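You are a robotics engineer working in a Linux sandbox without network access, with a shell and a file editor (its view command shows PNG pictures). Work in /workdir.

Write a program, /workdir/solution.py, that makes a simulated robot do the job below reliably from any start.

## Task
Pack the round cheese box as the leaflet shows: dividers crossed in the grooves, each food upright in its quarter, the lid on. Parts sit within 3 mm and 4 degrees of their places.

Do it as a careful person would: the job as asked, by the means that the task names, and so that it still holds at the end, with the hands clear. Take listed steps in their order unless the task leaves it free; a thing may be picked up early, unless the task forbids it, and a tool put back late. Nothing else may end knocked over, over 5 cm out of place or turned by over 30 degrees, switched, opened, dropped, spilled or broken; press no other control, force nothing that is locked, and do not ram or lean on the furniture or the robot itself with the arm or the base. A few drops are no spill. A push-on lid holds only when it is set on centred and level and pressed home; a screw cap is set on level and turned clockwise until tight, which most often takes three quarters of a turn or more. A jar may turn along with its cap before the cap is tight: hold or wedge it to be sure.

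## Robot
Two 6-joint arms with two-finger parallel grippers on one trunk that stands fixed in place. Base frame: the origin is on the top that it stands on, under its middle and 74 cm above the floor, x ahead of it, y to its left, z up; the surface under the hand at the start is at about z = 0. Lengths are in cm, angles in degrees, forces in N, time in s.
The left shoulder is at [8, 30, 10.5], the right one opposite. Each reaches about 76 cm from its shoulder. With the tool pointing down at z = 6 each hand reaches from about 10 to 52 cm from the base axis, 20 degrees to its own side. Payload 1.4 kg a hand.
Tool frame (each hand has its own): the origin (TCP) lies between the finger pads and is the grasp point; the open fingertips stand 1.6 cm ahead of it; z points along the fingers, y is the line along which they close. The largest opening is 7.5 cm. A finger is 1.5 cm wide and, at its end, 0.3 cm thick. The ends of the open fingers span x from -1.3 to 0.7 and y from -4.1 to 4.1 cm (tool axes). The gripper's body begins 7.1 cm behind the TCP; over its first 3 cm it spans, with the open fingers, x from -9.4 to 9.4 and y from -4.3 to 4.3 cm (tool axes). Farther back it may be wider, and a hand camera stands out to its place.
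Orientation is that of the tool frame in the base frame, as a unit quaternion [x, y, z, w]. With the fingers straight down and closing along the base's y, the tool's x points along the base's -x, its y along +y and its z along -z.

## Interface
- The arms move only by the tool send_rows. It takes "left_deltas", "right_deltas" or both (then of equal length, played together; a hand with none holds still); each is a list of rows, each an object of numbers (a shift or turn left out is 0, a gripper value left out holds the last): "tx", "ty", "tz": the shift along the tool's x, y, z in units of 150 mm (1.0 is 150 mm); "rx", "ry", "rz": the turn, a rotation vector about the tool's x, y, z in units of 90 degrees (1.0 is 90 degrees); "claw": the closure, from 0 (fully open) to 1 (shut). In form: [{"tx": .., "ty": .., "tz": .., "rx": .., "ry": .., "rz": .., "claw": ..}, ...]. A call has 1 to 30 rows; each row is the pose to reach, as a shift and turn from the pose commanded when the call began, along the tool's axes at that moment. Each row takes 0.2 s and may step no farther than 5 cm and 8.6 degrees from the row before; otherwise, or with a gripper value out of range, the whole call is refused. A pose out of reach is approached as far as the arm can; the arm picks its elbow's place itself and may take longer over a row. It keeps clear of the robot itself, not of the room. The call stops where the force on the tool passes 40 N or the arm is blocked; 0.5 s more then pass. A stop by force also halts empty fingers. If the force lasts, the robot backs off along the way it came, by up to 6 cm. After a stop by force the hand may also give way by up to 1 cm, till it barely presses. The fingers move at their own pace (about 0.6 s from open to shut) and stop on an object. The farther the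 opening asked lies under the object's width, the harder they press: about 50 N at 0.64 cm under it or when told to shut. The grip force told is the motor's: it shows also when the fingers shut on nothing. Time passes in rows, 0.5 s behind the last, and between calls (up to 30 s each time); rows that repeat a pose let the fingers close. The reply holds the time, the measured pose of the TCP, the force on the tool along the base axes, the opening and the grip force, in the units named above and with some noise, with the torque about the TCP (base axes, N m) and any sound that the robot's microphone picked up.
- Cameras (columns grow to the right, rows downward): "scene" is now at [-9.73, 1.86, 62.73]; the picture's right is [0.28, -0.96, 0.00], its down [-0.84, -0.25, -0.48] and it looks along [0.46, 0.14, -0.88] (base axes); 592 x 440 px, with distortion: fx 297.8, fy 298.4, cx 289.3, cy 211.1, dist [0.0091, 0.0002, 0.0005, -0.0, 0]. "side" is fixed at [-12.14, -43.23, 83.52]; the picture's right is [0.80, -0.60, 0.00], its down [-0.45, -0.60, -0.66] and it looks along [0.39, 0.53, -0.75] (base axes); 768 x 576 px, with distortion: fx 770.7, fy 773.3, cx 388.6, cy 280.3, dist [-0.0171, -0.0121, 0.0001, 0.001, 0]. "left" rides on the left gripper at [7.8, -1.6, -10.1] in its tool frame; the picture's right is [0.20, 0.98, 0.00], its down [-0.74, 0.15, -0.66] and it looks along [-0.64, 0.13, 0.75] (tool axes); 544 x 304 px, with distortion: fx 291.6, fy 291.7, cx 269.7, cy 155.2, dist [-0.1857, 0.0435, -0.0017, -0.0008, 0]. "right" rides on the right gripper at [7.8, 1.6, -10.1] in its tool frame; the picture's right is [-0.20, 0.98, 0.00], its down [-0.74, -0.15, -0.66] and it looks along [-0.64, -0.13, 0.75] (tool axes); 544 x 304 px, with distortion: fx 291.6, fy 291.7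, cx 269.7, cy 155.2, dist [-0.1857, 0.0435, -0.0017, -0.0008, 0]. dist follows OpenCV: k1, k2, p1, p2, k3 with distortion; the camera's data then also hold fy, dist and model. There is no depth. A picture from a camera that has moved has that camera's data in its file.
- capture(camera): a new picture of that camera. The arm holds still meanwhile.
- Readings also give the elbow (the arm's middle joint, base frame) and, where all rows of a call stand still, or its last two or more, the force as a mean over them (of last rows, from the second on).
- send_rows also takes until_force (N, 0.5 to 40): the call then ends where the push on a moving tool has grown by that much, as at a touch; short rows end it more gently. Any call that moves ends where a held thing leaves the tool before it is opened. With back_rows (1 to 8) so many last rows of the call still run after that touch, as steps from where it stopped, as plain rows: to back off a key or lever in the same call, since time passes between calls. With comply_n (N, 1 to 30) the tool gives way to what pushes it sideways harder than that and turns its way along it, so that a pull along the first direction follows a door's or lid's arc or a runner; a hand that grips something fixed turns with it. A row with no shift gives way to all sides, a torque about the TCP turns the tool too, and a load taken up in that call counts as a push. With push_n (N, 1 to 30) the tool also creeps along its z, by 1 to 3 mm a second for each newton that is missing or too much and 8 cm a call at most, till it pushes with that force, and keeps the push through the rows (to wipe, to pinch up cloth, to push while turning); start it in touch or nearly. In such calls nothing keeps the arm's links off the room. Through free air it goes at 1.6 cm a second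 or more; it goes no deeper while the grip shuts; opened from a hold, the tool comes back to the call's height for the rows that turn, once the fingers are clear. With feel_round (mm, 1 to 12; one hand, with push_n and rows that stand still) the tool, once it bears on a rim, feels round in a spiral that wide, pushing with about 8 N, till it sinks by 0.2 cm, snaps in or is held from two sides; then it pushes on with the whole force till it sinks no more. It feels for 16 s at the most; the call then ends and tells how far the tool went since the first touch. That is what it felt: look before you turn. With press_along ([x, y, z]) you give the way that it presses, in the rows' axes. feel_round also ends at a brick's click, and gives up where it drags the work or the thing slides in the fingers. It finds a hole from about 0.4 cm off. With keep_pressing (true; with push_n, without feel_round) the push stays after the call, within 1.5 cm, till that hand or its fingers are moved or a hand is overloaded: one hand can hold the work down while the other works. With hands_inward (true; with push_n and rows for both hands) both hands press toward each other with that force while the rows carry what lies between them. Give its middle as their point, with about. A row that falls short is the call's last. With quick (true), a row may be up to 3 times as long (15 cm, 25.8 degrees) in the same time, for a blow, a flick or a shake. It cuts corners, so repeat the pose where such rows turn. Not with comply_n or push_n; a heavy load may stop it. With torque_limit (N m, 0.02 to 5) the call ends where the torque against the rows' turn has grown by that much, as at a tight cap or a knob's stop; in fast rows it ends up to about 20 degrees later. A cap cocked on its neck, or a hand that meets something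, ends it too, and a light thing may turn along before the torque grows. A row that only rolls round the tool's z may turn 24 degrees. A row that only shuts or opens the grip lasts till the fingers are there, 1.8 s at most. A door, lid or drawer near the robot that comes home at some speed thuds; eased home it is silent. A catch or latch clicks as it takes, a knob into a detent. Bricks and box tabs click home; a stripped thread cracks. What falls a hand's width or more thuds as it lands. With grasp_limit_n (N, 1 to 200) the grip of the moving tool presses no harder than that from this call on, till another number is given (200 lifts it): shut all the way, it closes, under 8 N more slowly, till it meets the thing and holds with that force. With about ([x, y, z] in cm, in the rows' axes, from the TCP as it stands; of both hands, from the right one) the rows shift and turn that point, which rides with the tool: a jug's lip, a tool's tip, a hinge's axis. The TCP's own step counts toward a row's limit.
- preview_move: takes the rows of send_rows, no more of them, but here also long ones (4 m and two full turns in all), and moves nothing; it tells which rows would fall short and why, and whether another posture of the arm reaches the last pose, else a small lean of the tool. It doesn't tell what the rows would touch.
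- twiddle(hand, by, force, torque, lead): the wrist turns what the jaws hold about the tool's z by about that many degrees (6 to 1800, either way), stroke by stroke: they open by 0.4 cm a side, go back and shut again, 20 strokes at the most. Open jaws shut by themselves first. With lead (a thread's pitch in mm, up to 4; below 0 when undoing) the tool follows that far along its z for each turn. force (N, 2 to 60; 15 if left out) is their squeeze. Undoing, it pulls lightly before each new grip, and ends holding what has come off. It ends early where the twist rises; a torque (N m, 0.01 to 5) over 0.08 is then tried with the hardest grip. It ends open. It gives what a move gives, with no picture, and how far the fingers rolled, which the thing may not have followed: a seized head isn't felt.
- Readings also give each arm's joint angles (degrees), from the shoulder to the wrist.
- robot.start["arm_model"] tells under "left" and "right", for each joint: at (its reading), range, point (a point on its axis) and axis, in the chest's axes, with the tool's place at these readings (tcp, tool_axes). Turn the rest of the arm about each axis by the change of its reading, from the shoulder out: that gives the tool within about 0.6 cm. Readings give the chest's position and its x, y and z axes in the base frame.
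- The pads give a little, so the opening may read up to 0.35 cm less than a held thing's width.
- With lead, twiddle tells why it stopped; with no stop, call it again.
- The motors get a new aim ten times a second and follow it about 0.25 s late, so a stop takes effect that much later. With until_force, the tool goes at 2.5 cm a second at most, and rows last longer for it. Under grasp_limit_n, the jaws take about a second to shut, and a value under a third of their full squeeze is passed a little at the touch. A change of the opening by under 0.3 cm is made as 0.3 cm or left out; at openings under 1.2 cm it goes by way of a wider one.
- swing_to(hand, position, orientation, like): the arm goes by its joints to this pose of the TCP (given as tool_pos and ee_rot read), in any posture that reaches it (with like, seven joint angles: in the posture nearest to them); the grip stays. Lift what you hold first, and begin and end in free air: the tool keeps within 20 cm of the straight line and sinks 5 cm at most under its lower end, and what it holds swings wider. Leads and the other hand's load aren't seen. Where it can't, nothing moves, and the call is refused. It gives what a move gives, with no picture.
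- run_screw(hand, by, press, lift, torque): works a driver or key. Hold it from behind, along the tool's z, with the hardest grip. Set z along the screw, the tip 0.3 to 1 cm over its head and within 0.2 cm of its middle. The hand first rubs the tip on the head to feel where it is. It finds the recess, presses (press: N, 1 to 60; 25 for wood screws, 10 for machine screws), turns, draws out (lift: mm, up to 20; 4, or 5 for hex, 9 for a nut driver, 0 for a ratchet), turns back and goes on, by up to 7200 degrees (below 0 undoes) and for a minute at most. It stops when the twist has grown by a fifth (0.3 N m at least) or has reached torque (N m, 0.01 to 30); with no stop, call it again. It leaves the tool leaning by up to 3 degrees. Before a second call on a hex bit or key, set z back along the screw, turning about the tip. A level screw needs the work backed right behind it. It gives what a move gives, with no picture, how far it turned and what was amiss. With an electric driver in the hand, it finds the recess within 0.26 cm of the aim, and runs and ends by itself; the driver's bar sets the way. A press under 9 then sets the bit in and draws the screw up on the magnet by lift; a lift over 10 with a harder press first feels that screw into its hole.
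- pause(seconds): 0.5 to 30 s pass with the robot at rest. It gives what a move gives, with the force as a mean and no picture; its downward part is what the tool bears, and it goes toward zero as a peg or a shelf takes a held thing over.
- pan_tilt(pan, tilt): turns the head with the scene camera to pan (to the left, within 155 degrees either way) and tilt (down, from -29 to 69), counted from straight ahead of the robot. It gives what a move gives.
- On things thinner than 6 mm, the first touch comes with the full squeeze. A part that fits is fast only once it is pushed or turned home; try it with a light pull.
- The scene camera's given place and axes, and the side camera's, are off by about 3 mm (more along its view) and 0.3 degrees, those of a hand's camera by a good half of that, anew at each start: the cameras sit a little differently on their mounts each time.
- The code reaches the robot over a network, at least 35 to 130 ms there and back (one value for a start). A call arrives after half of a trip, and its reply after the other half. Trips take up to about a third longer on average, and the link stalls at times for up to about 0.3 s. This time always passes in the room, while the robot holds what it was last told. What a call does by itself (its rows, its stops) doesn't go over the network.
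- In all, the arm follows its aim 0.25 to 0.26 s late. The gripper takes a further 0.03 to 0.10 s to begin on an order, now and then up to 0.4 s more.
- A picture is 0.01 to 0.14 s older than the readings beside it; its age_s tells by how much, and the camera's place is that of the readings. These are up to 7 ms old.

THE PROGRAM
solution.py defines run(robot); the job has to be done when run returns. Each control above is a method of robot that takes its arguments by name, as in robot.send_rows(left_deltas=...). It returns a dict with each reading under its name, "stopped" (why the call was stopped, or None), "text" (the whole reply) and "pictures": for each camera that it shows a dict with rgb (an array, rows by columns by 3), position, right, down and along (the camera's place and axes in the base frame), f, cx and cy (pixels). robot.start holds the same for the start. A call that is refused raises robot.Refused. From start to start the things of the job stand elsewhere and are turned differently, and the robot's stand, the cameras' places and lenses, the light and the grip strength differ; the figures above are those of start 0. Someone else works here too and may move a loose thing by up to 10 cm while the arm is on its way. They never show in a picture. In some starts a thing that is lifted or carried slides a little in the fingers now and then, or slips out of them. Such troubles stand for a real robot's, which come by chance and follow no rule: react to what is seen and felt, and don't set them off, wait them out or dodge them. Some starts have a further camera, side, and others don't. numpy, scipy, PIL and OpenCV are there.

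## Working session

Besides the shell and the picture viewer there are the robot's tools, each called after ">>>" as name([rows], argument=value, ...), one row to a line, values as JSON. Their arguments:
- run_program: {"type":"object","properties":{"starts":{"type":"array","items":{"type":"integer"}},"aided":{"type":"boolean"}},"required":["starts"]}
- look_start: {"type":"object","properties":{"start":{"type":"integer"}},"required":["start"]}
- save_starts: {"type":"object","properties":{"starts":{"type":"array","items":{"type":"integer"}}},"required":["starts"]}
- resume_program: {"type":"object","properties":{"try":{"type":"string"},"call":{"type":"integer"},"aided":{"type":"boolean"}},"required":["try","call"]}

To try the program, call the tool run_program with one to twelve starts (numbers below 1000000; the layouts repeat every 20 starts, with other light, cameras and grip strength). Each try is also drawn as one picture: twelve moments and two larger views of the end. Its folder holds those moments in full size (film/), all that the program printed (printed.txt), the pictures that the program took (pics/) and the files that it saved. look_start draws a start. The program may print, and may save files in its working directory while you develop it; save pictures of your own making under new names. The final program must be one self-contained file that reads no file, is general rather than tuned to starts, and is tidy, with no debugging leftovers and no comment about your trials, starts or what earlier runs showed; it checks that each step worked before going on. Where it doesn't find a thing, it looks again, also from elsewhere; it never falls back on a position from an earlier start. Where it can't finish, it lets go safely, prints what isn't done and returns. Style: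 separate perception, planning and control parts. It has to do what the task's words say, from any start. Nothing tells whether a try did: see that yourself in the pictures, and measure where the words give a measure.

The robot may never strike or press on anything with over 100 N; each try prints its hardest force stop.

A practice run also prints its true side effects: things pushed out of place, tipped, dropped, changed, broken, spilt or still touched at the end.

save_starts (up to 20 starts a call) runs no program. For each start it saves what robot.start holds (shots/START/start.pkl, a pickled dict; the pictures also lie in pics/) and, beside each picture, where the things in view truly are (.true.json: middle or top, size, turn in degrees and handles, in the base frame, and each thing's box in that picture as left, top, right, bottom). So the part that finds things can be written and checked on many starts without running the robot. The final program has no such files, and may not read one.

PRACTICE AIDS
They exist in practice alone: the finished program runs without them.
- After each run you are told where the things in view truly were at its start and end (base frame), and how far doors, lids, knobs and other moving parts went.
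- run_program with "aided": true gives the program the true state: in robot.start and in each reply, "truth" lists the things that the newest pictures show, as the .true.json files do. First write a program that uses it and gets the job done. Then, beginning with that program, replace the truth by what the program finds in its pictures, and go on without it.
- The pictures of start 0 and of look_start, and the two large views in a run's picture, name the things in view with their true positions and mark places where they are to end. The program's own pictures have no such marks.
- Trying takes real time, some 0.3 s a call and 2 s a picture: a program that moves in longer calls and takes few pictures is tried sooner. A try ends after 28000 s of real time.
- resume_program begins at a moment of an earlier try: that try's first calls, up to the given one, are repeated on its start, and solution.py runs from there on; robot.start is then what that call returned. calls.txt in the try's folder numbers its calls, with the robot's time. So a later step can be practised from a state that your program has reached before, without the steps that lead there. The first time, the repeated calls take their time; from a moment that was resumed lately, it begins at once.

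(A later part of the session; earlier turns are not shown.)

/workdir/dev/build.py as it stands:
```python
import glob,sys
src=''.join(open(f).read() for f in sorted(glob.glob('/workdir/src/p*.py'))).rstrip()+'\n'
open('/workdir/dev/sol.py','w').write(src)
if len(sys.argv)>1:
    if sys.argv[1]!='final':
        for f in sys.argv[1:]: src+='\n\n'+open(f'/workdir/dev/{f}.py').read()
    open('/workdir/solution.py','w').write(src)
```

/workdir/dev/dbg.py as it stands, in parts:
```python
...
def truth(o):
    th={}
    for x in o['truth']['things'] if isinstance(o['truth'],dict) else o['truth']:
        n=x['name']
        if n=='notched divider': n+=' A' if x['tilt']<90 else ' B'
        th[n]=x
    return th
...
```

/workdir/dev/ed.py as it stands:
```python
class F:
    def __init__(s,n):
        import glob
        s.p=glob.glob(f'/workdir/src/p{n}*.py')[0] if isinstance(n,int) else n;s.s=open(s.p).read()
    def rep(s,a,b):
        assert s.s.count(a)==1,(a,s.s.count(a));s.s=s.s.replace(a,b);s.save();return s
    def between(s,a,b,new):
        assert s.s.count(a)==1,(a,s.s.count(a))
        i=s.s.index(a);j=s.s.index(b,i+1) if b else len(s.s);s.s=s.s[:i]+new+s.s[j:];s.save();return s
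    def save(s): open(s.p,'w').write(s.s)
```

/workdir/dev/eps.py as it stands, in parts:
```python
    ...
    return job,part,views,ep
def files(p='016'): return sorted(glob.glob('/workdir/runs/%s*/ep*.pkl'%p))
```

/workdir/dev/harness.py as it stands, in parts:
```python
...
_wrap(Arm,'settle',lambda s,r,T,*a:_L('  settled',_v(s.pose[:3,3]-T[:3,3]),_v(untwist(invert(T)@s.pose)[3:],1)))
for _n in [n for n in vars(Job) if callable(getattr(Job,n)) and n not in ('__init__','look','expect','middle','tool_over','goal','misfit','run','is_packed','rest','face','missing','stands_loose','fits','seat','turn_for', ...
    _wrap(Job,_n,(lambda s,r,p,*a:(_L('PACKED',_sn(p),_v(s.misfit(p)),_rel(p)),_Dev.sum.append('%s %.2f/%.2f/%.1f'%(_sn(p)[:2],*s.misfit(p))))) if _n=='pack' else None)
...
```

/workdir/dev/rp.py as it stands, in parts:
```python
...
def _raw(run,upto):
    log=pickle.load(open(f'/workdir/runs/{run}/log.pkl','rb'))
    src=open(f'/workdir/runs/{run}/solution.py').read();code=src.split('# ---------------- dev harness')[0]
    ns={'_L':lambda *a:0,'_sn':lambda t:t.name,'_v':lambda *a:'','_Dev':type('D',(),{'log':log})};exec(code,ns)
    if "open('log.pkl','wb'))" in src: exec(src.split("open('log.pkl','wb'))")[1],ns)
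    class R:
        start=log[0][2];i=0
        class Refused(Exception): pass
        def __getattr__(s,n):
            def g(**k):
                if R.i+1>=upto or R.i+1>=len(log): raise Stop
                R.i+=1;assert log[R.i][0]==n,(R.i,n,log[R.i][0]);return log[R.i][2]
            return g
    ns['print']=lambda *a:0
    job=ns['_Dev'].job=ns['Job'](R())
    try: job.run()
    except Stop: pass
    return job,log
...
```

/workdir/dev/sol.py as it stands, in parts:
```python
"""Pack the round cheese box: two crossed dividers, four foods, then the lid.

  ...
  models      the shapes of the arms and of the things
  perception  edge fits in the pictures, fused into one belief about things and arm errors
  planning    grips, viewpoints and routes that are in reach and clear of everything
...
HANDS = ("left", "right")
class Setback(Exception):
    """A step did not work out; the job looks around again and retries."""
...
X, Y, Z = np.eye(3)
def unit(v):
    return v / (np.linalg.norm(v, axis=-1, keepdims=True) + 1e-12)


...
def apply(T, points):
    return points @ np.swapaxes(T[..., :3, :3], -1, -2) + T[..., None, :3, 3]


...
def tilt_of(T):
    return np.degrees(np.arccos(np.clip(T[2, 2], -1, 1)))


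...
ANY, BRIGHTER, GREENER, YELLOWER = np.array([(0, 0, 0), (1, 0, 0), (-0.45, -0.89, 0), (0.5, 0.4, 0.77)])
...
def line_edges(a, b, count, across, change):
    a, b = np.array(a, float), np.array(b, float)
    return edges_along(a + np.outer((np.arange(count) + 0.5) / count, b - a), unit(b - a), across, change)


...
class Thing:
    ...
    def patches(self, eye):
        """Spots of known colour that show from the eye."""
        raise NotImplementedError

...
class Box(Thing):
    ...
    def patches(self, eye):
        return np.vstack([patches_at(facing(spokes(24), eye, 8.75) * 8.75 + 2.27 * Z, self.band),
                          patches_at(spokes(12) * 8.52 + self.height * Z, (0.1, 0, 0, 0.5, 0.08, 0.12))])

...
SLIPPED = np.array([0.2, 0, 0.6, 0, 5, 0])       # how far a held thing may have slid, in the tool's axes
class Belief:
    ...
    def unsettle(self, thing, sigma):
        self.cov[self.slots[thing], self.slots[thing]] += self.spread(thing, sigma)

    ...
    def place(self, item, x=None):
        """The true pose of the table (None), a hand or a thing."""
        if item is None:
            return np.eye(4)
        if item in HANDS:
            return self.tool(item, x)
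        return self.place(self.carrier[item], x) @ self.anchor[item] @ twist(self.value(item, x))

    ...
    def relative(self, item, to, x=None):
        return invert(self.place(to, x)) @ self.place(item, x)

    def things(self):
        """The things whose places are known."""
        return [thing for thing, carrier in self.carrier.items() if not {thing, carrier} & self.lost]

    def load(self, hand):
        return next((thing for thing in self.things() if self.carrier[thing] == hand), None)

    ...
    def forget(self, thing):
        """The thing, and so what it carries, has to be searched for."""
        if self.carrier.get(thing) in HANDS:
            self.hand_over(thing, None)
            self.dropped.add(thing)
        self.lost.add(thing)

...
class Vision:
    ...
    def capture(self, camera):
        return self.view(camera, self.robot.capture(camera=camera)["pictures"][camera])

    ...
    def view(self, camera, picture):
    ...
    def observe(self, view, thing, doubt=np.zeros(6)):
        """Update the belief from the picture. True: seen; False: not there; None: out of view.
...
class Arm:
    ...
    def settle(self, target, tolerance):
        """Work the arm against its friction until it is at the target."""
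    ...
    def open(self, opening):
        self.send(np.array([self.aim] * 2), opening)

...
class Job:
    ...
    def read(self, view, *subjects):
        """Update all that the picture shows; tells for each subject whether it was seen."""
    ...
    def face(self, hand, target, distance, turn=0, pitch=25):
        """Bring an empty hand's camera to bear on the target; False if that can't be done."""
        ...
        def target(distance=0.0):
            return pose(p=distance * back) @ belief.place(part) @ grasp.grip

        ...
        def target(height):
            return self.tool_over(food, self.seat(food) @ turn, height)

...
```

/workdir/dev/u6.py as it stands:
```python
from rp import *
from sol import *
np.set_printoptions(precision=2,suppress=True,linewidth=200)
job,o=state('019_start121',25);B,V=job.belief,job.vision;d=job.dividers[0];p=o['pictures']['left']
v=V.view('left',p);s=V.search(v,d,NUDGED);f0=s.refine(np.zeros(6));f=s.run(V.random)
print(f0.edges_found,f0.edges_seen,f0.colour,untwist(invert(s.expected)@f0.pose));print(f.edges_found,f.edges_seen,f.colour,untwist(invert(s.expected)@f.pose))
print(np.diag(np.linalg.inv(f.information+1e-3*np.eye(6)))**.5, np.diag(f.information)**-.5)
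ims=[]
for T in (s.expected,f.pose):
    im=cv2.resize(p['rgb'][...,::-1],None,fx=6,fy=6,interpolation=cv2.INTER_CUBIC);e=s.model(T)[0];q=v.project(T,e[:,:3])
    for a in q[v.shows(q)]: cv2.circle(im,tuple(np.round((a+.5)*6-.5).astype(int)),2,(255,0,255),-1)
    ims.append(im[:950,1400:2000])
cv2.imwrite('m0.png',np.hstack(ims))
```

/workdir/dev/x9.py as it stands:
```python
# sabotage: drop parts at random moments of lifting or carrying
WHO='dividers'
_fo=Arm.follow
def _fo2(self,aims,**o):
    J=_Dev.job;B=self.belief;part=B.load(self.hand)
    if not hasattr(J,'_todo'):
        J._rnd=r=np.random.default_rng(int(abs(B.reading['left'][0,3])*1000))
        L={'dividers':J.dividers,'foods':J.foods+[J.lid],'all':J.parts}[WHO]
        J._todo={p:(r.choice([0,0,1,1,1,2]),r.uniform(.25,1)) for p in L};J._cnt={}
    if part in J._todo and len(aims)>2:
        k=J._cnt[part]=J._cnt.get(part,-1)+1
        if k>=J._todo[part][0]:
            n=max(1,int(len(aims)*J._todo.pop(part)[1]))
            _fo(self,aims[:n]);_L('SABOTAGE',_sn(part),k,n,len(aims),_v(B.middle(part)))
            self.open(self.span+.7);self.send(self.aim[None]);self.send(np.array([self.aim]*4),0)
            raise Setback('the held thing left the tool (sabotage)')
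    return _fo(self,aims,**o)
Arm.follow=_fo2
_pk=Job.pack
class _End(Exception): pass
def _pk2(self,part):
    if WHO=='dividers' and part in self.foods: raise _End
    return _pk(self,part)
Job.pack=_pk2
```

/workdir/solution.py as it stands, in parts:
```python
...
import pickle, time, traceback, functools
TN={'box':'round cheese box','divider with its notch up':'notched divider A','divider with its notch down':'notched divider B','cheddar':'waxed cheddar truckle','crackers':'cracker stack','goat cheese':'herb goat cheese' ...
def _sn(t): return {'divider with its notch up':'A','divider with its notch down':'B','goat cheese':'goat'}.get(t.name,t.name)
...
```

View /workdir/dev/m0.png

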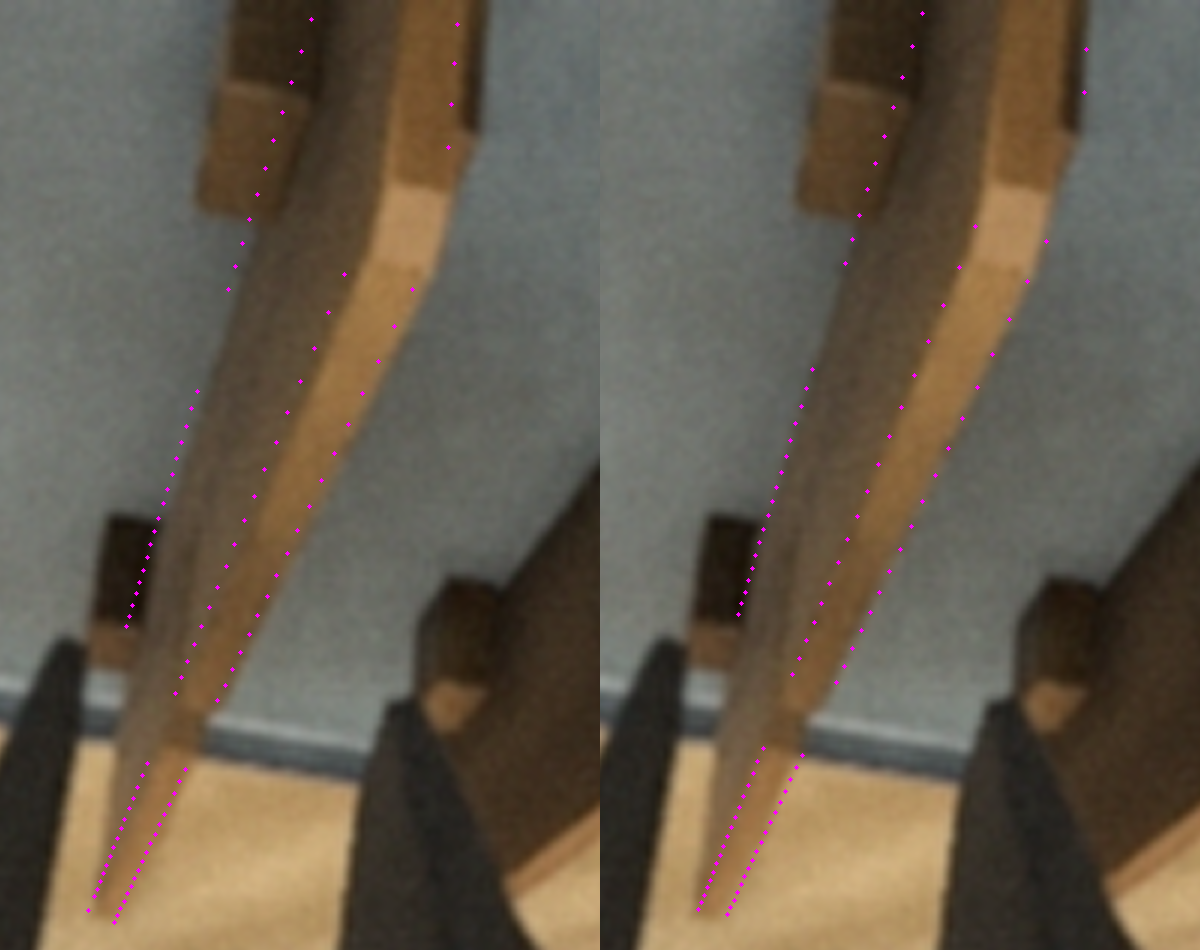

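```bash
cd /workdir/dev; cat > snap.py <<'E'
"snapshots of the belief before each subject observation of a divider, with truth -> /tmp/snap.pkl"
import pickle,sys,copy,numpy as np,sol,glob
from rp import Stop
out=[]
for run in sorted(sum([glob.glob('/workdir/runs/%s*'%p) for p in sys.argv[2:]],[])):
    log=pickle.load(open(run+'/log.pkl','rb'));src=open(run+'/solution.py').read();code=src.split('# ---------------- dev harness')[0]
    ns={};exec(code,ns);ns['print']=lambda *a:0;truth={}
    class R:
        start=log[0][2];i=0
        class Refused(Exception): pass
        def __getattr__(s,n):
            def g(**k):
                if R.i+1>=len(log): raise Stop
                R.i+=1;o=log[R.i][2];assert log[R.i][0]==n
                for x in (o.get('truth') or {'things':[]})['things'] if not isinstance(o.get('truth'),list) else o['truth']:
                    nm=x['name']
                    if nm=='notched divider': nm+=' A' if x['tilt']<90 else ' B'
                    truth[nm]=x
                return o
            return g
    job=ns['Job'](R());ob=ns['Vision'].observe;last=[0]
    def hook(s,view,thing,doubt=np.zeros(6)):
        if thing in job.dividers and doubt.any() and last[0]!=R.i:
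            last[0]=R.i;keep=job.vision.robot;objs=[job,job.belief,job.vision,job.planner,job.box,job.leaflet,*job.parts,*job.arms.values(),*job.belief.linkages.values(),*job.belief.trays]
            cl=[o.__class__ for o in objs]
            for o in objs: o.__class__=getattr(sol,type(o).__name__)
            for o in [job.vision,*job.arms.values()]: o.robot=None
            k=job.dividers.index(thing)
            out.append((run[-12:],R.i,view.camera,k,doubt,pickle.dumps(job),log[R.i][2]['pictures'][view.camera],truth.get('notched divider '+'AB'[k]),truth.get('round cheese box')))
            for o,c in zip(objs,cl): o.__class__=c
            for o in [job.vision,*job.arms.values()]: o.robot=keep
        return ob(s,view,thing,doubt)
    ns['Vision'].observe=hook
    pk=ns['Job'].pack
    def pack(s,p):
        if p in s.foods: raise Stop
        return pk(s,p)
    ns['Job'].pack=pack
    try: job.run()
    except Stop: pass
    print(run,len(out),flush=True)
pickle.dump(out,open(sys.argv[1],'wb'))
E
(python snap.py /tmp/snapA.pkl 018 > /tmp/a.txt 2>&1 &  python snap.py /tmp/snapB.pkl 019 > /tmp/b.txt 2>&1; wait); tail -n 2 /tmp/a.txt /tmp/b.txt
cat > u7.py <<'E'
import pickle,sys,numpy as np
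import sol
from sol import *
np.set_printoptions(precision=2,suppress=True,linewidth=200)
S=pickle.load(open('/tmp/snapA.pkl','rb'))+pickle.load(open('/tmp/snapB.pkl','rb'))
def err(job,d,a,b):
    B=job.belief;T=B.relative(d,job.box);c=apply(T,Z[None]*2.2)[0]-(np.array(a['centre'])-np.array(b['centre'])*(1,1,0))@B.place(job.box)[:3,:3]
    return np.r_[c@unit(T[:3,0]*(1,1,0)),c[2],tilt_of(T)-min(a['tilt'],180-a['tilt'])]
if __name__=='__main__':
  G={}
  for run,call,cam,k,doubt,js,p,a,b in S:
    if run=='018_start121' and call>120: continue
    job=pickle.loads(js);d=job.dividers[k];B=job.belief;c=B.carrier[d]
    kind=('own' if c==cam else 'witness') if c in HANDS else 'tray' if c is None else 'box'
    e0=err(job,d,a,b);v=job.vision.view(cam,p)
    if kind=='own' and 'loose' in sys.argv: B.unsettle(d,SLIPPED)
    r=job.vision.observe(v,d,doubt)
    if r is False: r=job.vision.observe(v,d,3*doubt)
    e=err(job,d,a,b);G.setdefault(kind,[]).append(np.r_[e0,e,r is False,r is None])
    if 'v' in sys.argv and kind in('own','tray') and (abs(e)>(.25,.25,2.5)).any(): print(run,call,kind,r,e0,e)
  for k,g in G.items():
    g=np.array(g);print(k,len(g),'before rms',np.sqrt((g[:,:3]**2).mean(0)),'after rms',np.sqrt((g[:,3:6]**2).mean(0)),'med',np.median(abs(g[:,3:6]),0),'mean',g[:,3:6].mean(0),'fail',g[:,6].sum(),'none',g[:,7].sum())
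E
python u7.py & python u7.py loose > /tmp/l.txt; wait; cat /tmp/l.txt
```

```text
==> /tmp/a.txt <==
                                ^^^^^^^^^^^^^^
AssertionError

==> /tmp/b.txt <==
/workdir/runs/019_start140 130
/workdir/runs/019_start149 156Traceback (most recent call last):
  File "/workdir/dev/u7.py", line 5, in <module>
    S=pickle.load(open('/tmp/snapA.pkl','rb'))+pickle.load(open('/tmp/snapB.pkl','rb'))
                  ~~~~^^^^^^^^^^^^^^^^^^^^^^^
FileNotFoundError: [Errno 2] No such file or directory: '/tmp/snapA.pkl'
Traceback (most recent call last):
  File "/workdir/dev/u7.py", line 5, in <module>
    S=pickle.load(open('/tmp/snapA.pkl','rb'))+pickle.load(open('/tmp/snapB.pkl','rb'))
                  ~~~~^^^^^^^^^^^^^^^^^^^^^^^
FileNotFoundError: [Errno 2] No such file or directory: '/tmp/snapA.pkl'
```

```bash
cd /workdir/dev; cat /tmp/a.txt | head -4; sed -i 's/except Stop: pass/except (Stop,AssertionError): pass/' snap.py; python snap.py /tmp/snapA.pkl 018 | tail -n 1; python u7.py & python u7.py loose > /tmp/l.txt; wait; cat /tmp/l.txt
```

```text
/workdir/runs/018_start120 19
Traceback (most recent call last):
  File "/workdir/dev/snap.py", line 39, in <module>
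    try: job.run()
/workdir/runs/018_start131 317
tray 90 before rms [0.08 0.02 0.09] after rms [0.14 0.02 0.09] med [0.08 0.01 0.08] mean [-0.05 -0.01  0.08] fail 0.0 none 0.0
own 190 before rms [0.14 0.24 3.72] after rms [0.12 0.2  3.42] med [0.05 0.07 0.42] mean [-0.02  0.04 -0.89] fail 0.0 none 29.0
witness 80 before rms [0.11 0.18 2.16] after rms [0.09 0.15 2.1 ] med [0.05 0.07 0.37] mean [-0.01  0.07 -0.42] fail 0.0 none 10.0
box 35 before rms [0.09 0.   0.  ] after rms [0.08 0.13 0.41] med [0.07 0.14 0.27] mean [ 0.01 -0.1   0.3 ] fail 0.0 none 0.0
tray 90 before rms [0.08 0.02 0.09] after rms [0.14 0.02 0.09] med [0.08 0.01 0.08] mean [-0.05 -0.01  0.08] fail 0.0 none 0.0
own 190 before rms [0.14 0.24 3.72] after rms [0.11 0.36 3.35] med [0.06 0.1  0.47] mean [ 0.02 -0.01 -0.08] fail 0.0 none 29.0
witness 80 before rms [0.11 0.18 2.16] after rms [0.09 0.15 2.1 ] med [0.05 0.07 0.37] mean [-0.01  0.07 -0.42] fail 0.0 none 10.0
box 35 before rms [0.09 0.   0.  ] after rms [0.08 0.13 0.41] med [0.07 0.14 0.27] mean [ 0.01 -0.1   0.3 ] fail 0.0 none 0.0
```

```bash
cd /workdir/dev; python - <<'E'
from ed import F
m=F(1)
m.between('''            beyond = out @ eye - self.radius
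''','''    def patches(self, eye):
        """On its face; seen''','''            end = self.radius * out + (-near if out @ eye > self.radius else near)
            rows.append(line_edges(end + 0.4 * Z, end + 4.0 * Z, 12, out, ANY))
            rows += self.corner_edges(eye, out)
        return np.vstack(rows)

    def corner_edges(self, eye, out):
        """The short edges across the chamfered corners of one end, which show from nearby and edge-on."""
        end, c = self.radius * out, self.chamfer
        corners = (end - c * out, end + c * Z, end + (self.height - c) * Z, end - c * out + self.height * Z)
        faces = unit(np.array([-Z, out - Z, out, out + Z, Z]))
        return [line_edges(corner - 0.12 * Y, corner + 0.12 * Y, 4, out + Z, ANY) for k, corner in enumerate(corners)
                if (faces[k:k + 2] @ unit(eye - corner)).max() > 0.3
                and abs(unit(eye - corner)[1]) < 0.5 and np.linalg.norm(eye - corner) < 18]

''')
m.rep('''    radius, height, width, symmetry = 8.2, 4.4, 0.4, 180
''','''    radius, height, width, chamfer, symmetry = 8.2, 4.4, 0.4, 0.3, 180
''')
E
python build.py; python u6.py;  python u7.py & python u7.py loose > /tmp/l.txt; wait; cat /tmp/l.txt
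```

```text
0.745947139620781 125 0.8835133383489854 [ 0.1   0.09 -0.01 -0.06 -0.01  0.18]
0.745947139620781 125 0.8835133383489854 [ 0.1   0.09 -0.01 -0.06 -0.01  0.18]
[0.32 0.03 0.17 0.42 0.65 0.19] [0.02 0.01 0.01 0.12 0.08 0.08]
tray 90 before rms [0.08 0.02 0.09] after rms [0.09 0.02 0.09] med [0.07 0.01 0.08] mean [-0.01 -0.01  0.08] fail 0.0 none 0.0
own 190 before rms [0.14 0.24 3.72] after rms [0.11 0.19 2.77] med [0.05 0.07 0.4 ] mean [-0.01  0.05 -0.65] fail 0.0 none 29.0
witness 80 before rms [0.11 0.18 2.16] after rms [0.09 0.15 2.1 ] med [0.05 0.07 0.37] mean [-0.01  0.07 -0.42] fail 0.0 none 10.0
box 35 before rms [0.09 0.   0.  ] after rms [0.08 0.13 0.41] med [0.07 0.14 0.27] mean [ 0.01 -0.1   0.3 ] fail 0.0 none 0.0
tray 90 before rms [0.08 0.02 0.09] after rms [0.09 0.02 0.09] med [0.07 0.01 0.08] mean [-0.01 -0.01  0.08] fail 0.0 none 0.0
own 190 before rms [0.14 0.24 3.72] after rms [0.11 0.18 2.29] med [0.06 0.09 0.46] mean [ 0.02  0.   -0.24] fail 0.0 none 29.0
witness 80 before rms [0.11 0.18 2.16] after rms [0.09 0.15 2.1 ] med [0.05 0.07 0.37] mean [-0.01  0.07 -0.42] fail 0.0 none 10.0
box 35 before rms [0.09 0.   0.  ] after rms [0.08 0.13 0.41] med [0.07 0.14 0.27] mean [ 0.01 -0.1   0.3 ] fail 0.0 none 0.0
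```

View /workdir/dev/m0.png

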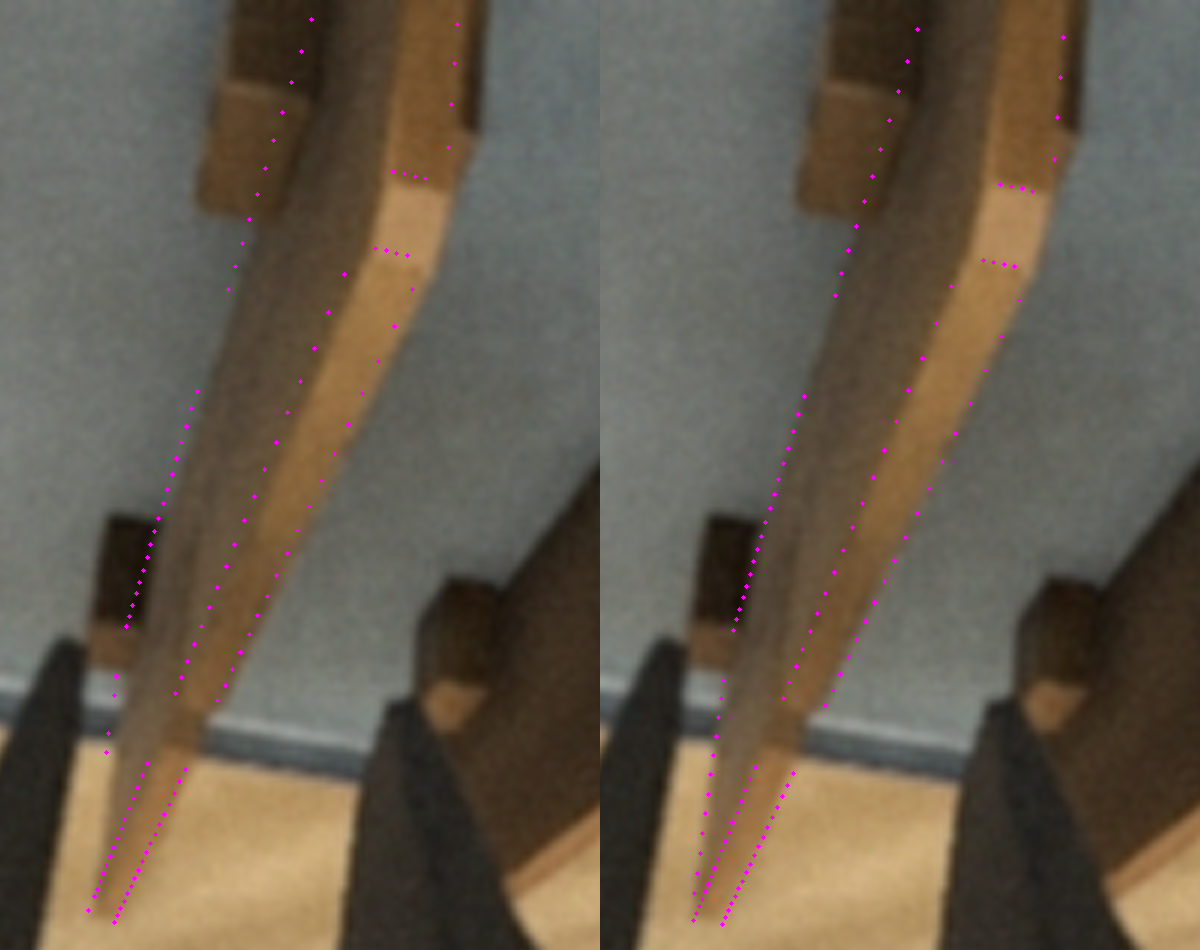

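```bash
cd /workdir/dev; python u7.py v | grep -v "018_start121 \(8\|9\|1\)" | cut -c1-120 > /tmp/k.txt & python u7.py loose v | cut -c1-120 > /tmp/l.txt; wait; cat /tmp/k.txt; echo; cat /tmp/l.txt
```

```text
018_start121 64 own True [-0.36  0.19  0.25] [-0.27  0.2   0.26]
018_start122 61 own True [-0.29  0.04 -0.53] [-0.25  0.07 -0.51]
018_start123 63 own True [-0.11  0.38 -2.83] [-0.17  0.42 -2.63]
018_start123 66 own True [-0.03  0.35 -2.47] [-0.    0.39 -2.31]
018_start123 70 own True [-0.1   0.37 -2.73] [-0.11  0.4  -2.62]
018_start124 62 own True [ 0.09  0.34 -3.7 ] [ 0.12  0.36 -3.89]
018_start124 64 own True [ 0.01  0.35 -3.45] [ 0.02  0.34 -3.44]
018_start124 67 own True [ 0.06  0.43 -3.66] [ 0.06  0.42 -3.68]
018_start124 71 own True [ 0.12  0.44 -2.75] [ 0.12  0.44 -2.76]
018_start124 73 own None [0.07 0.29 1.11] [0.07 0.29 1.11]
018_start128 34 own True [ 0.21  0.23 -2.65] [ 0.2   0.24 -2.6 ]
018_start128 37 own True [ 0.21  0.3  -2.74] [ 0.2  0.3 -2.9]
018_start131 25 tray True [0.14 0.02 0.13] [-0.38  0.02  0.12]
019_start121 31 own True [-0.43  0.02  0.62] [-0.36  0.02  0.47]
019_start121 34 own True [-0.4   0.17  0.42] [-0.3   0.2   0.49]
019_start123 60 own True [ 0.01  0.79 -1.5 ] [-0.04  0.78 -1.38]
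019_start124 35 own True [ 0.07  0.33 -2.52] [ 0.07  0.35 -2.43]
019_start149 33 own True [  0.46   1.72 -19.8 ] [ 0.04  0.34 -3.18]
019_start149 68 own True [ 0.1   0.38 -2.38] [ 0.1   0.4  -2.43]
019_start149 72 own True [ 0.    0.41 -1.65] [ 0.17  0.28 -1.37]
tray 90 before rms [0.08 0.02 0.09] after rms [0.09 0.02 0.09] med [0.07 0.01 0.08] mean [-0.01 -0.01  0.08] fail 0.0 no
own 190 before rms [0.14 0.24 3.72] after rms [0.11 0.19 2.77] med [0.05 0.07 0.4 ] mean [-0.01  0.05 -0.65] fail 0.0 no
witness 80 before rms [0.11 0.18 2.16] after rms [0.09 0.15 2.1 ] med [0.05 0.07 0.37] mean [-0.01  0.07 -0.42] fail 0.0
box 35 before rms [0.09 0.   0.  ] after rms [0.08 0.13 0.41] med [0.07 0.14 0.27] mean [ 0.01 -0.1   0.3 ] fail 0.0 non

018_start121 81 own True [-0.34 -0.03 -5.04] [-0.49  0.11 -4.5 ]
018_start121 83 own True [-0.33 -0.06 -3.7 ] [-0.42 -0.49 -0.79]
018_start121 86 own True [-0.25 -0.08 -4.81] [-0.21  0.16 -3.29]
018_start121 92 own True [-0.21 -0.27 -7.06] [-0.24  0.01 -5.19]
018_start121 94 own None [ -0.32  -0.78 -16.24] [ -0.32  -0.78 -16.24]
018_start121 100 own True [ -0.37  -0.71 -16.48] [ -0.42  -1.   -16.59]
018_start121 115 own None [ -0.28  -0.79 -17.34] [ -0.28  -0.79 -17.34]
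018_start121 119 own True [ -0.28  -0.88 -17.38] [ 0.15 -0.39 -3.27]
018_start124 67 own True [ 0.06  0.43 -3.66] [ 0.14  0.22 -2.74]
018_start124 71 own True [ 0.12  0.44 -2.75] [ 0.12  0.41 -2.66]
018_start124 73 own None [0.07 0.29 1.11] [0.07 0.29 1.11]
018_start126 32 own True [0.08 0.03 0.76] [ 0.19 -0.26  0.81]
018_start126 34 own True [ 0.01  0.01 -0.54] [ 0.11 -0.25 -0.25]
018_start127 67 own True [-0.   -0.07  0.13] [ 0.07 -0.27  0.24]
018_start131 25 tray True [0.14 0.02 0.13] [-0.38  0.02  0.12]
018_start131 30 own True [0.23 0.1  0.14] [ 0.28 -0.1   0.31]
019_start121 34 own True [-0.4   0.17  0.42] [-0.23  0.34  1.24]
019_start123 60 own True [ 0.01  0.79 -1.5 ] [-0.15  0.54  0.83]
019_start123 78 own True [-0.01  0.21 -0.83] [ 0.04  0.26 -0.71]
019_start149 72 own True [ 0.    0.41 -1.65] [ 0.27  0.19 -1.08]
019_start149 80 own True [0.01 0.24 0.23] [0.06 0.28 0.78]
tray 90 before rms [0.08 0.02 0.09] after rms [0.09 0.02 0.09] med [0.07 0.01 0.08] mean [-0.01 -0.01  0.08] fail 0.0 no
own 190 before rms [0.14 0.24 3.72] after rms [0.11 0.18 2.29] med [0.06 0.09 0.46] mean [ 0.02  0.   -0.24] fail 0.0 no
witness 80 before rms [0.11 0.18 2.16] after rms [0.09 0.15 2.1 ] med [0.05 0.07 0.37] mean [-0.01  0.07 -0.42] fail 0.0
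box 35 before rms [0.09 0.   0.  ] after rms [0.08 0.13 0.41] med [0.07 0.14 0.27] mean [ 0.01 -0.1   0.3 ] fail 0.0 non
```

```bash
cd /workdir/dev; python - <<'E'
from ed import F
j=F(5)
j.between('    def read(self, view','    def face(self','''    def read(self, view, *subjects, doubt=1.0):
        """Update all that the picture shows; tells for each subject whether it was seen."""
        belief, seen = self.belief, {}
        others = [thing for thing in belief.things()
                  if thing not in (*subjects, self.leaflet, *self.doubtful) and belief.carrier[thing] not in HANDS]
        for thing in sorted([*others, *subjects], key=lambda thing: thing is not self.box):
            seen[thing] = self.vision.observe(view, thing, self.leeway(thing) * doubt * (thing in subjects))
            if seen[thing] is False and thing in subjects:
                seen[thing] = self.vision.observe(view, thing, 3 * self.leeway(thing)) or False
        return [seen[thing] for thing in subjects]

    def look(self, camera, *subjects, **options):
        return self.read(self.vision.capture(camera), *subjects, **options)

    def expect(self, camera, *subjects, **options):
        for thing, seen in zip(subjects, self.look(camera, *subjects, **options)):
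            if seen is False and self.belief.carrier[thing] not in HANDS:
                self.belief.forget(thing)
                raise Setback(f"the {thing.name} is not where it was expected")

''')
j.rep('    def doubt(self, thing):','    def leeway(self, thing):')
j.rep('vision.observe(view, thing, self.doubt(thing))','vision.observe(view, thing, self.leeway(thing))')
j.rep('''        self.expect(hand, part)
        arm.settle(target(near)''','''        self.expect(hand, part, doubt=0.2)
        arm.settle(target(near)''')
E
sed -i "s/'find','doubt','read'/'find','leeway','read'/" harness.py; sed -i "s/^WHO=.*/WHO='dividers'/" x9.py; python build.py harness x9; cp -r ../src ../src_v5
```

```text
(no output)
```

>>> run_program(starts=[102,104,105,108,109,110], aided=true)

```text
start 102: the program ran to its end; ended at 466 s after 208 calls; force stops 0; side effects: none; picture: runs/020_start102/film.png
truly, at the start (base frame, cm): round cheese box middle [27.7, 15.6, 2.8], turned -87.0 degrees; notched divider middle [35.5, -12.6, 2.6], turned -89.0 degrees; notched divider middle [40.0, -12.5, 2.6], turned -89.0 degrees; waxed cheddar truckle middle [19.4, -17.8, 2.3], turned -89.0 degrees; cracker stack middle [19.3, -7.8, 2.5], turned -89.0 degrees; herb goat cheese middle [28.1, -17.7, 2.2], turned -89.0 degrees; fig chutney jar middle [28.0, -7.7, 2.6], turned -89.0 degrees; round box lid middle [28.6, 40.5, 2.4], turned -93.0 degrees; lid tray middle [28.6, 40.5, 0.6], turned -93.0 degrees; picnic cheese box leaflet middle [54.8, 13.1, 13.3], turned -91.0 degrees; picnic tray middle [28.8, -12.6, 1.0], turned -89.0 degrees
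truly, at the end (base frame, cm): round cheese box middle [27.7, 15.6, 2.8], turned -87.0 degrees; notched divider middle [27.6, 15.7, 2.7], turned -87.0 degrees; notched divider middle [27.6, 15.7, 2.7], turned -177.0 degrees; waxed cheddar truckle middle [19.4, -17.8, 2.3], turned -89.0 degrees; cracker stack middle [19.3, -7.8, 2.5], turned -89.0 degrees; herb goat cheese middle [28.1, -17.7, 2.2], turned -89.0 degrees; fig chutney jar middle [28.0, -7.7, 2.6], turned -89.0 degrees; round box lid middle [28.6, 40.5, 2.4], turned -93.0 degrees; lid tray middle [28.6, 40.5, 0.6], turned -93.0 degrees; picnic tray middle [28.8, -12.7, 1.0], turned -89.0 degrees; picnic cheese box leaflet middle [54.8, 13.1, 13.3], turned -91.0 degrees
Setback: the held thing left the tool (sabotage)
Setback: the held thing left the tool (sabotage)
Setback: the right hand was stopped: stopped in row 7 (right hand): the held thing left the tool; the commanded pose is now the measured one
Setback: no hand could get at the divider with its notch down
'dividers' and part in self.foods: raise _End
                                               ^^^^^^^^^^
<run_path>._End

A 0.00/0.00/0.0 B 0.00/0.00/0.0 t466 cpu54 pics67 calls208

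start 104: the program ran to its end; ended at 848 s after 324 calls; force stops 0; side effects: none; picture: runs/020_start104/film.png
truly, at the start (base frame, cm): round cheese box middle [27.4, 16.6, 2.8], turned -97.0 degrees; notched divider middle [34.2, -12.2, 2.6], turned -93.0 degrees; notched divider middle [38.7, -12.4, 2.6], turned -93.0 degrees; waxed cheddar truckle middle [17.7, -16.4, 2.3], turned -93.0 degrees; cracker stack middle [18.2, -6.5, 2.5], turned -93.0 degrees; herb goat cheese middle [26.4, -16.9, 2.2], turned -93.0 degrees; fig chutney jar middle [26.9, -6.9, 2.6], turned -93.0 degrees; round box lid middle [28.0, 41.8, 2.4], turned -89.0 degrees; lid tray middle [28.0, 41.8, 0.6], turned -89.0 degrees; picnic cheese box leaflet middle [55.9, 14.3, 13.3], turned -92.0 degrees; picnic tray middle [27.5, -11.9, 1.0], turned -93.0 degrees
truly, at the end (base frame, cm): round cheese box middle [27.4, 16.6, 2.8], turned -97.0 degrees; notched divider middle [35.2, 8.1, 0.2], turned -130.0 degrees; notched divider middle [38.6, -12.4, 2.6], turned -93.0 degrees; waxed cheddar truckle middle [17.7, -16.4, 2.3], turned -93.0 degrees; cracker stack middle [18.2, -6.5, 2.5], turned -93.0 degrees; herb goat cheese middle [26.4, -16.9, 2.2], turned -93.0 degrees; fig chutney jar middle [26.9, -6.9, 2.6], turned -93.0 degrees; round box lid middle [28.0, 41.8, 2.4], turned -89.0 degrees; green napkin middle [17.9, 84.6, 2.0], its own corners [[8.5, 80.9, 0.1], [13.8, 91.7, 0.1], [15.7, 88.2, 2.9], [27.3, 74.1, 0.1]], 25% lying open; picnic tray middle [27.5, -11.9, 1.0], turned -93.0 degrees
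Setback: the held thing left the tool (sabotage)
Setback: the fingers did not get hold of the divider with its notch up
Setback: the fingers did not get hold of the divider with its notch up
Setback: no hand could get at the divider with its notch up
Setback: no hand could get at the divider with its notch up
Setback: no hand could get at the divider with its notch up
Setback: no hand could get at the divider with its notch up
Setback: no hand could get at the divider with its notch up
Setback: no hand could get at the divider with its notch up
Setback: no hand could get at the divider with its notch up
Setback: no hand could get at the divider with its notch up
Setback: no hand could get at the divider with its notch up
Setback: the divider with its notch up is not where it seemed to be
Setback: no hand could get at the divider with its notch up
Not done: divider with its notch up, divider with its notch down, cheddar, crackers, goat cheese, jar, lid
 t848 cpu116 pics107 calls324

start 105: the program ran to its end; ended at 410 s after 195 calls; force stops 0; side effects: none; picture: runs/020_start105/film.png
truly, at the start (base frame, cm): round cheese box middle [33.3, 9.4, 2.8], turned -100.0 degrees; notched divider middle [40.2, -14.5, 2.6], turned -85.0 degrees; notched divider middle [44.6, -14.1, 2.6], turned -85.0 degrees; waxed cheddar truckle middle [24.4, -20.8, 2.3], turned -85.0 degrees; cracker stack middle [23.6, -10.8, 2.5], turned -85.0 degrees; herb goat cheese middle [33.1, -20.1, 2.2], turned -85.0 degrees; fig chutney jar middle [32.3, -10.1, 2.6], turned -85.0 degrees; round box lid middle [33.3, 36.2, 2.4], turned -95.0 degrees; lid tray middle [33.3, 36.2, 0.6], turned -95.0 degrees; picnic tray middle [33.5, -15.0, 1.0], turned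 -85.0 degrees; picnic cheese box leaflet middle [61.9, 10.2, 13.3], turned -91.0 degrees
truly, at the end (base frame, cm): round cheese box middle [33.3, 9.4, 2.8], turned -101.0 degrees; notched divider middle [33.3, 9.5, 2.7], turned 79.0 degrees; notched divider middle [49.2, -13.9, 2.2], turned -86.0 degrees; waxed cheddar truckle middle [25.2, -20.6, 2.3], turned -86.0 degrees; cracker stack middle [24.4, -10.6, 2.5], turned -85.0 degrees; herb goat cheese middle [33.9, -19.9, 2.2], turned -86.0 degrees; fig chutney jar middle [33.0, -10.0, 2.6], turned -86.0 degrees; round box lid middle [33.3, 36.2, 2.4], turned -95.0 degrees; picnic tray middle [34.5, -14.8, 1.0], turned -86.0 degrees; green napkin middle [22.9, 79.6, 2.0], its own corners [[13.5, 75.9, 0.1], [18.8, 86.7, 0.1], [20.7, 83.2, 2.9], [32.3, 69.1, 0.1]], 25% lying open
Setback: the held thing left the tool (sabotage)
Setback: the held thing left the tool (sabotage)
Setback: the fingers did not get hold of the divider with its notch down
Setback: the divider with its notch down can't be brought to its place
Setback: the divider with its notch down can't be brought to its place
Setback: the divider with its notch down can't be brought to its place
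Setback: the divider with its notch down can't be brought to its place
Setback: the divider with its notch down can't be brought to its place
Setback: the divider with its notch down can't be brought to its place
Setback: the divider with its notch down can't be brought to its place
Setback: the divider with its notch down can't be brought to its place
Setback: the divider with its notch down can't be brought to its place
Setback: the divider with its notch down can't be brought to its place
Setback: the divider with its notch down can't be brought to its place
Not done: divider with its notch down, cheddar, crackers, goat cheese, jar, lid
A 0.00/-0.00/0.0 t410 cpu69 pics81 calls195

start 108: the program ran to its end; ended at 397 s after 195 calls; force stops 0; side effects: none; picture: runs/020_start108/film.png
truly, at the start (base frame, cm): round cheese box middle [30.8, 10.0, 2.8], turned -81.0 degrees; notched divider middle [39.5, -17.8, 2.6], turned -92.0 degrees; notched divider middle [44.0, -18.0, 2.6], turned -92.0 degrees; waxed cheddar truckle middle [23.1, -22.1, 2.3], turned -92.0 degrees; cracker stack middle [23.5, -12.1, 2.5], turned -92.0 degrees; herb goat cheese middle [31.8, -22.5, 2.2], turned -92.0 degrees; fig chutney jar middle [32.2, -12.5, 2.6], turned -92.0 degrees; round box lid middle [33.3, 36.3, 2.4], turned -100.0 degrees; lid tray middle [33.3, 36.3, 0.6], turned -100.0 degrees; picnic tray middle [32.8, -17.5, 1.0], turned -92.0 degrees; picnic cheese box leaflet middle [60.4, 10.6, 13.3], turned -87.0 degrees
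truly, at the end (base frame, cm): round cheese box middle [30.9, 10.0, 2.8], turned -80.0 degrees; notched divider middle [30.9, 10.0, 2.7], turned -80.0 degrees; notched divider middle [31.0, 9.9, 2.7], turned 10.0 degrees; waxed cheddar truckle middle [23.2, -22.2, 2.3], turned -116.0 degrees; cracker stack middle [27.7, -13.2, 2.5], turned -118.0 degrees; herb goat cheese middle [26.8, -24.9, 2.2], turned -119.0 degrees; fig chutney jar middle [31.8, -15.3, 2.6], turned -114.0 degrees; round box lid middle [33.3, 36.3, 2.4], turned -100.0 degrees; lid tray middle [33.3, 36.3, 0.6], turned -100.0 degrees; picnic tray middle [35.3, -22.5, 1.0], turned -116.0 degrees; picnic cheese box leaflet middle [60.4, 10.6, 13.3], turned -87.0 degrees
Setback: the held thing left the tool (sabotage)
Setback: the held thing left the tool (sabotage)
Setback: the fingers did not get hold of the divider with its notch down
'dividers' and part in self.foods: raise _End
                                               ^^^^^^^^^^
<run_path>._End

A 0.00/0.00/0.0 B 0.00/0.00/0.0 t397 cpu62 pics71 calls195

start 109: the program ran to its end; ended at 125 s after 67 calls; force stops 0; side effects: none; picture: runs/020_start109/film.png
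truly, at the start (base frame, cm): round cheese box middle [31.6, 11.7, 2.8], turned -99.0 degrees; notched divider middle [40.0, -18.6, 2.6], turned -99.0 degrees; notched divider middle [44.5, -19.2, 2.6], turned -99.0 degrees; waxed cheddar truckle middle [23.3, -21.1, 2.3], turned -99.0 degrees; cracker stack middle [24.7, -11.2, 2.5], turned -99.0 degrees; herb goat cheese middle [31.9, -22.4, 2.2], turned -99.0 degrees; fig chutney jar middle [33.3, -12.5, 2.6], turned -99.0 degrees; round box lid middle [33.9, 35.0, 2.4], turned -89.0 degrees; lid tray middle [33.9, 35.0, 0.6], turned -89.0 degrees; picnic tray middle [33.4, -17.6, 1.0], turned -99.0 degrees; picnic cheese box leaflet middle [59.1, 10.0, 13.3], turned -90.0 degrees
truly, at the end (base frame, cm): round cheese box middle [31.6, 11.7, 2.8], turned -99.0 degrees; notched divider middle [36.1, -18.4, 2.6], turned -167.0 degrees; notched divider middle [44.4, -19.2, 2.6], turned -99.0 degrees; waxed cheddar truckle middle [23.3, -21.1, 2.3], turned -99.0 degrees; cracker stack middle [24.7, -11.2, 2.5], turned -99.0 degrees; herb goat cheese middle [31.9, -22.4, 2.2], turned -99.0 degrees; fig chutney jar middle [33.3, -12.5, 2.6], turned -99.0 degrees; round box lid middle [33.9, 35.0, 2.4], turned -89.0 degrees; picnic tray middle [33.4, -17.6, 1.0], turned -99.0 degrees; green napkin middle [22.9, 79.6, 2.0], its own corners [[13.5, 75.9, 0.1], [18.8, 86.7, 0.1], [20.7, 83.2, 2.9], [32.3, 69.1, 0.1]], 25% lying open
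Setback: the held thing left the tool (sabotage)
Setback: the divider with its notch up can't be brought to its place
Setback: the divider with its notch up can't be brought to its place
Setback: the divider with its notch up can't be brought to its place
Setback: the divider with its notch up can't be brought to its place
Setback: the divider with its notch up can't be brought to its place
Setback: the divider with its notch up can't be brought to its place
Setback: the divider with its notch up can't be brought to its place
Setback: the divider with its notch up can't be brought to its place
Setback: the divider with its notch up can't be brought to its place
Setback: the divider with its notch up can't be brought to its place
Setback: the divider with its notch up can't be brought to its place
Setback: the divider with its notch up can't be brought to its place
Setback: the divider with its notch up can't be brought to its place
Not done: divider with its notch up, divider with its notch down, cheddar, crackers, goat cheese, jar, lid
 t125 cpu28 pics36 calls67

start 110: the program ran to its end; ended at 363 s after 165 calls; force stops 0; side effects: none; picture: runs/020_start110/film.png
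truly, at the start (base frame, cm): round cheese box middle [30.4, 10.7, 2.8], turned -68.0 degrees; notched divider middle [39.8, -17.1, 2.6], turned -97.0 degrees; notched divider middle [44.2, -17.7, 2.6], turned -97.0 degrees; waxed cheddar truckle middle [23.1, -20.1, 2.3], turned -97.0 degrees; cracker stack middle [24.3, -10.2, 2.5], turned -97.0 degrees; herb goat cheese middle [31.7, -21.2, 2.2], turned -97.0 degrees; fig chutney jar middle [32.9, -11.3, 2.6], turned -97.0 degrees; round box lid middle [34.3, 36.8, 2.4], turned -93.0 degrees; lid tray middle [34.3, 36.8, 0.6], turned -93.0 degrees; picnic tray middle [33.1, -16.3, 1.0], turned -97.0 degrees; picnic cheese box leaflet middle [60.9, 9.7, 13.3], turned -88.0 degrees
truly, at the end (base frame, cm): round cheese box middle [30.4, 10.8, 2.8], turned -68.0 degrees; notched divider middle [30.4, 10.8, 2.7], turned 112.0 degrees; notched divider middle [30.4, 10.8, 2.7], turned -158.0 degrees; waxed cheddar truckle middle [23.1, -20.1, 2.3], turned -97.0 degrees; cracker stack middle [24.3, -10.2, 2.5], turned -97.0 degrees; herb goat cheese middle [31.7, -21.2, 2.2], turned -97.0 degrees; fig chutney jar middle [32.9, -11.3, 2.6], turned -97.0 degrees; round box lid middle [34.3, 36.8, 2.4], turned -93.0 degrees; lid tray middle [34.3, 36.8, 0.6], turned -93.0 degrees; picnic tray middle [33.1, -16.3, 1.0], turned -97.0 degrees; picnic cheese box leaflet middle [60.9, 9.7, 13.3], turned -88.0 degrees
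Setback: the held thing left the tool (sabotage)
Setback: the held thing left the tool (sabotage)
'dividers' and part in self.foods: raise _End
                                               ^^^^^^^^^^
<run_path>._End

A 0.00/0.00/0.0 B 0.00/0.00/0.0 t363 cpu52 pics65 calls165
```

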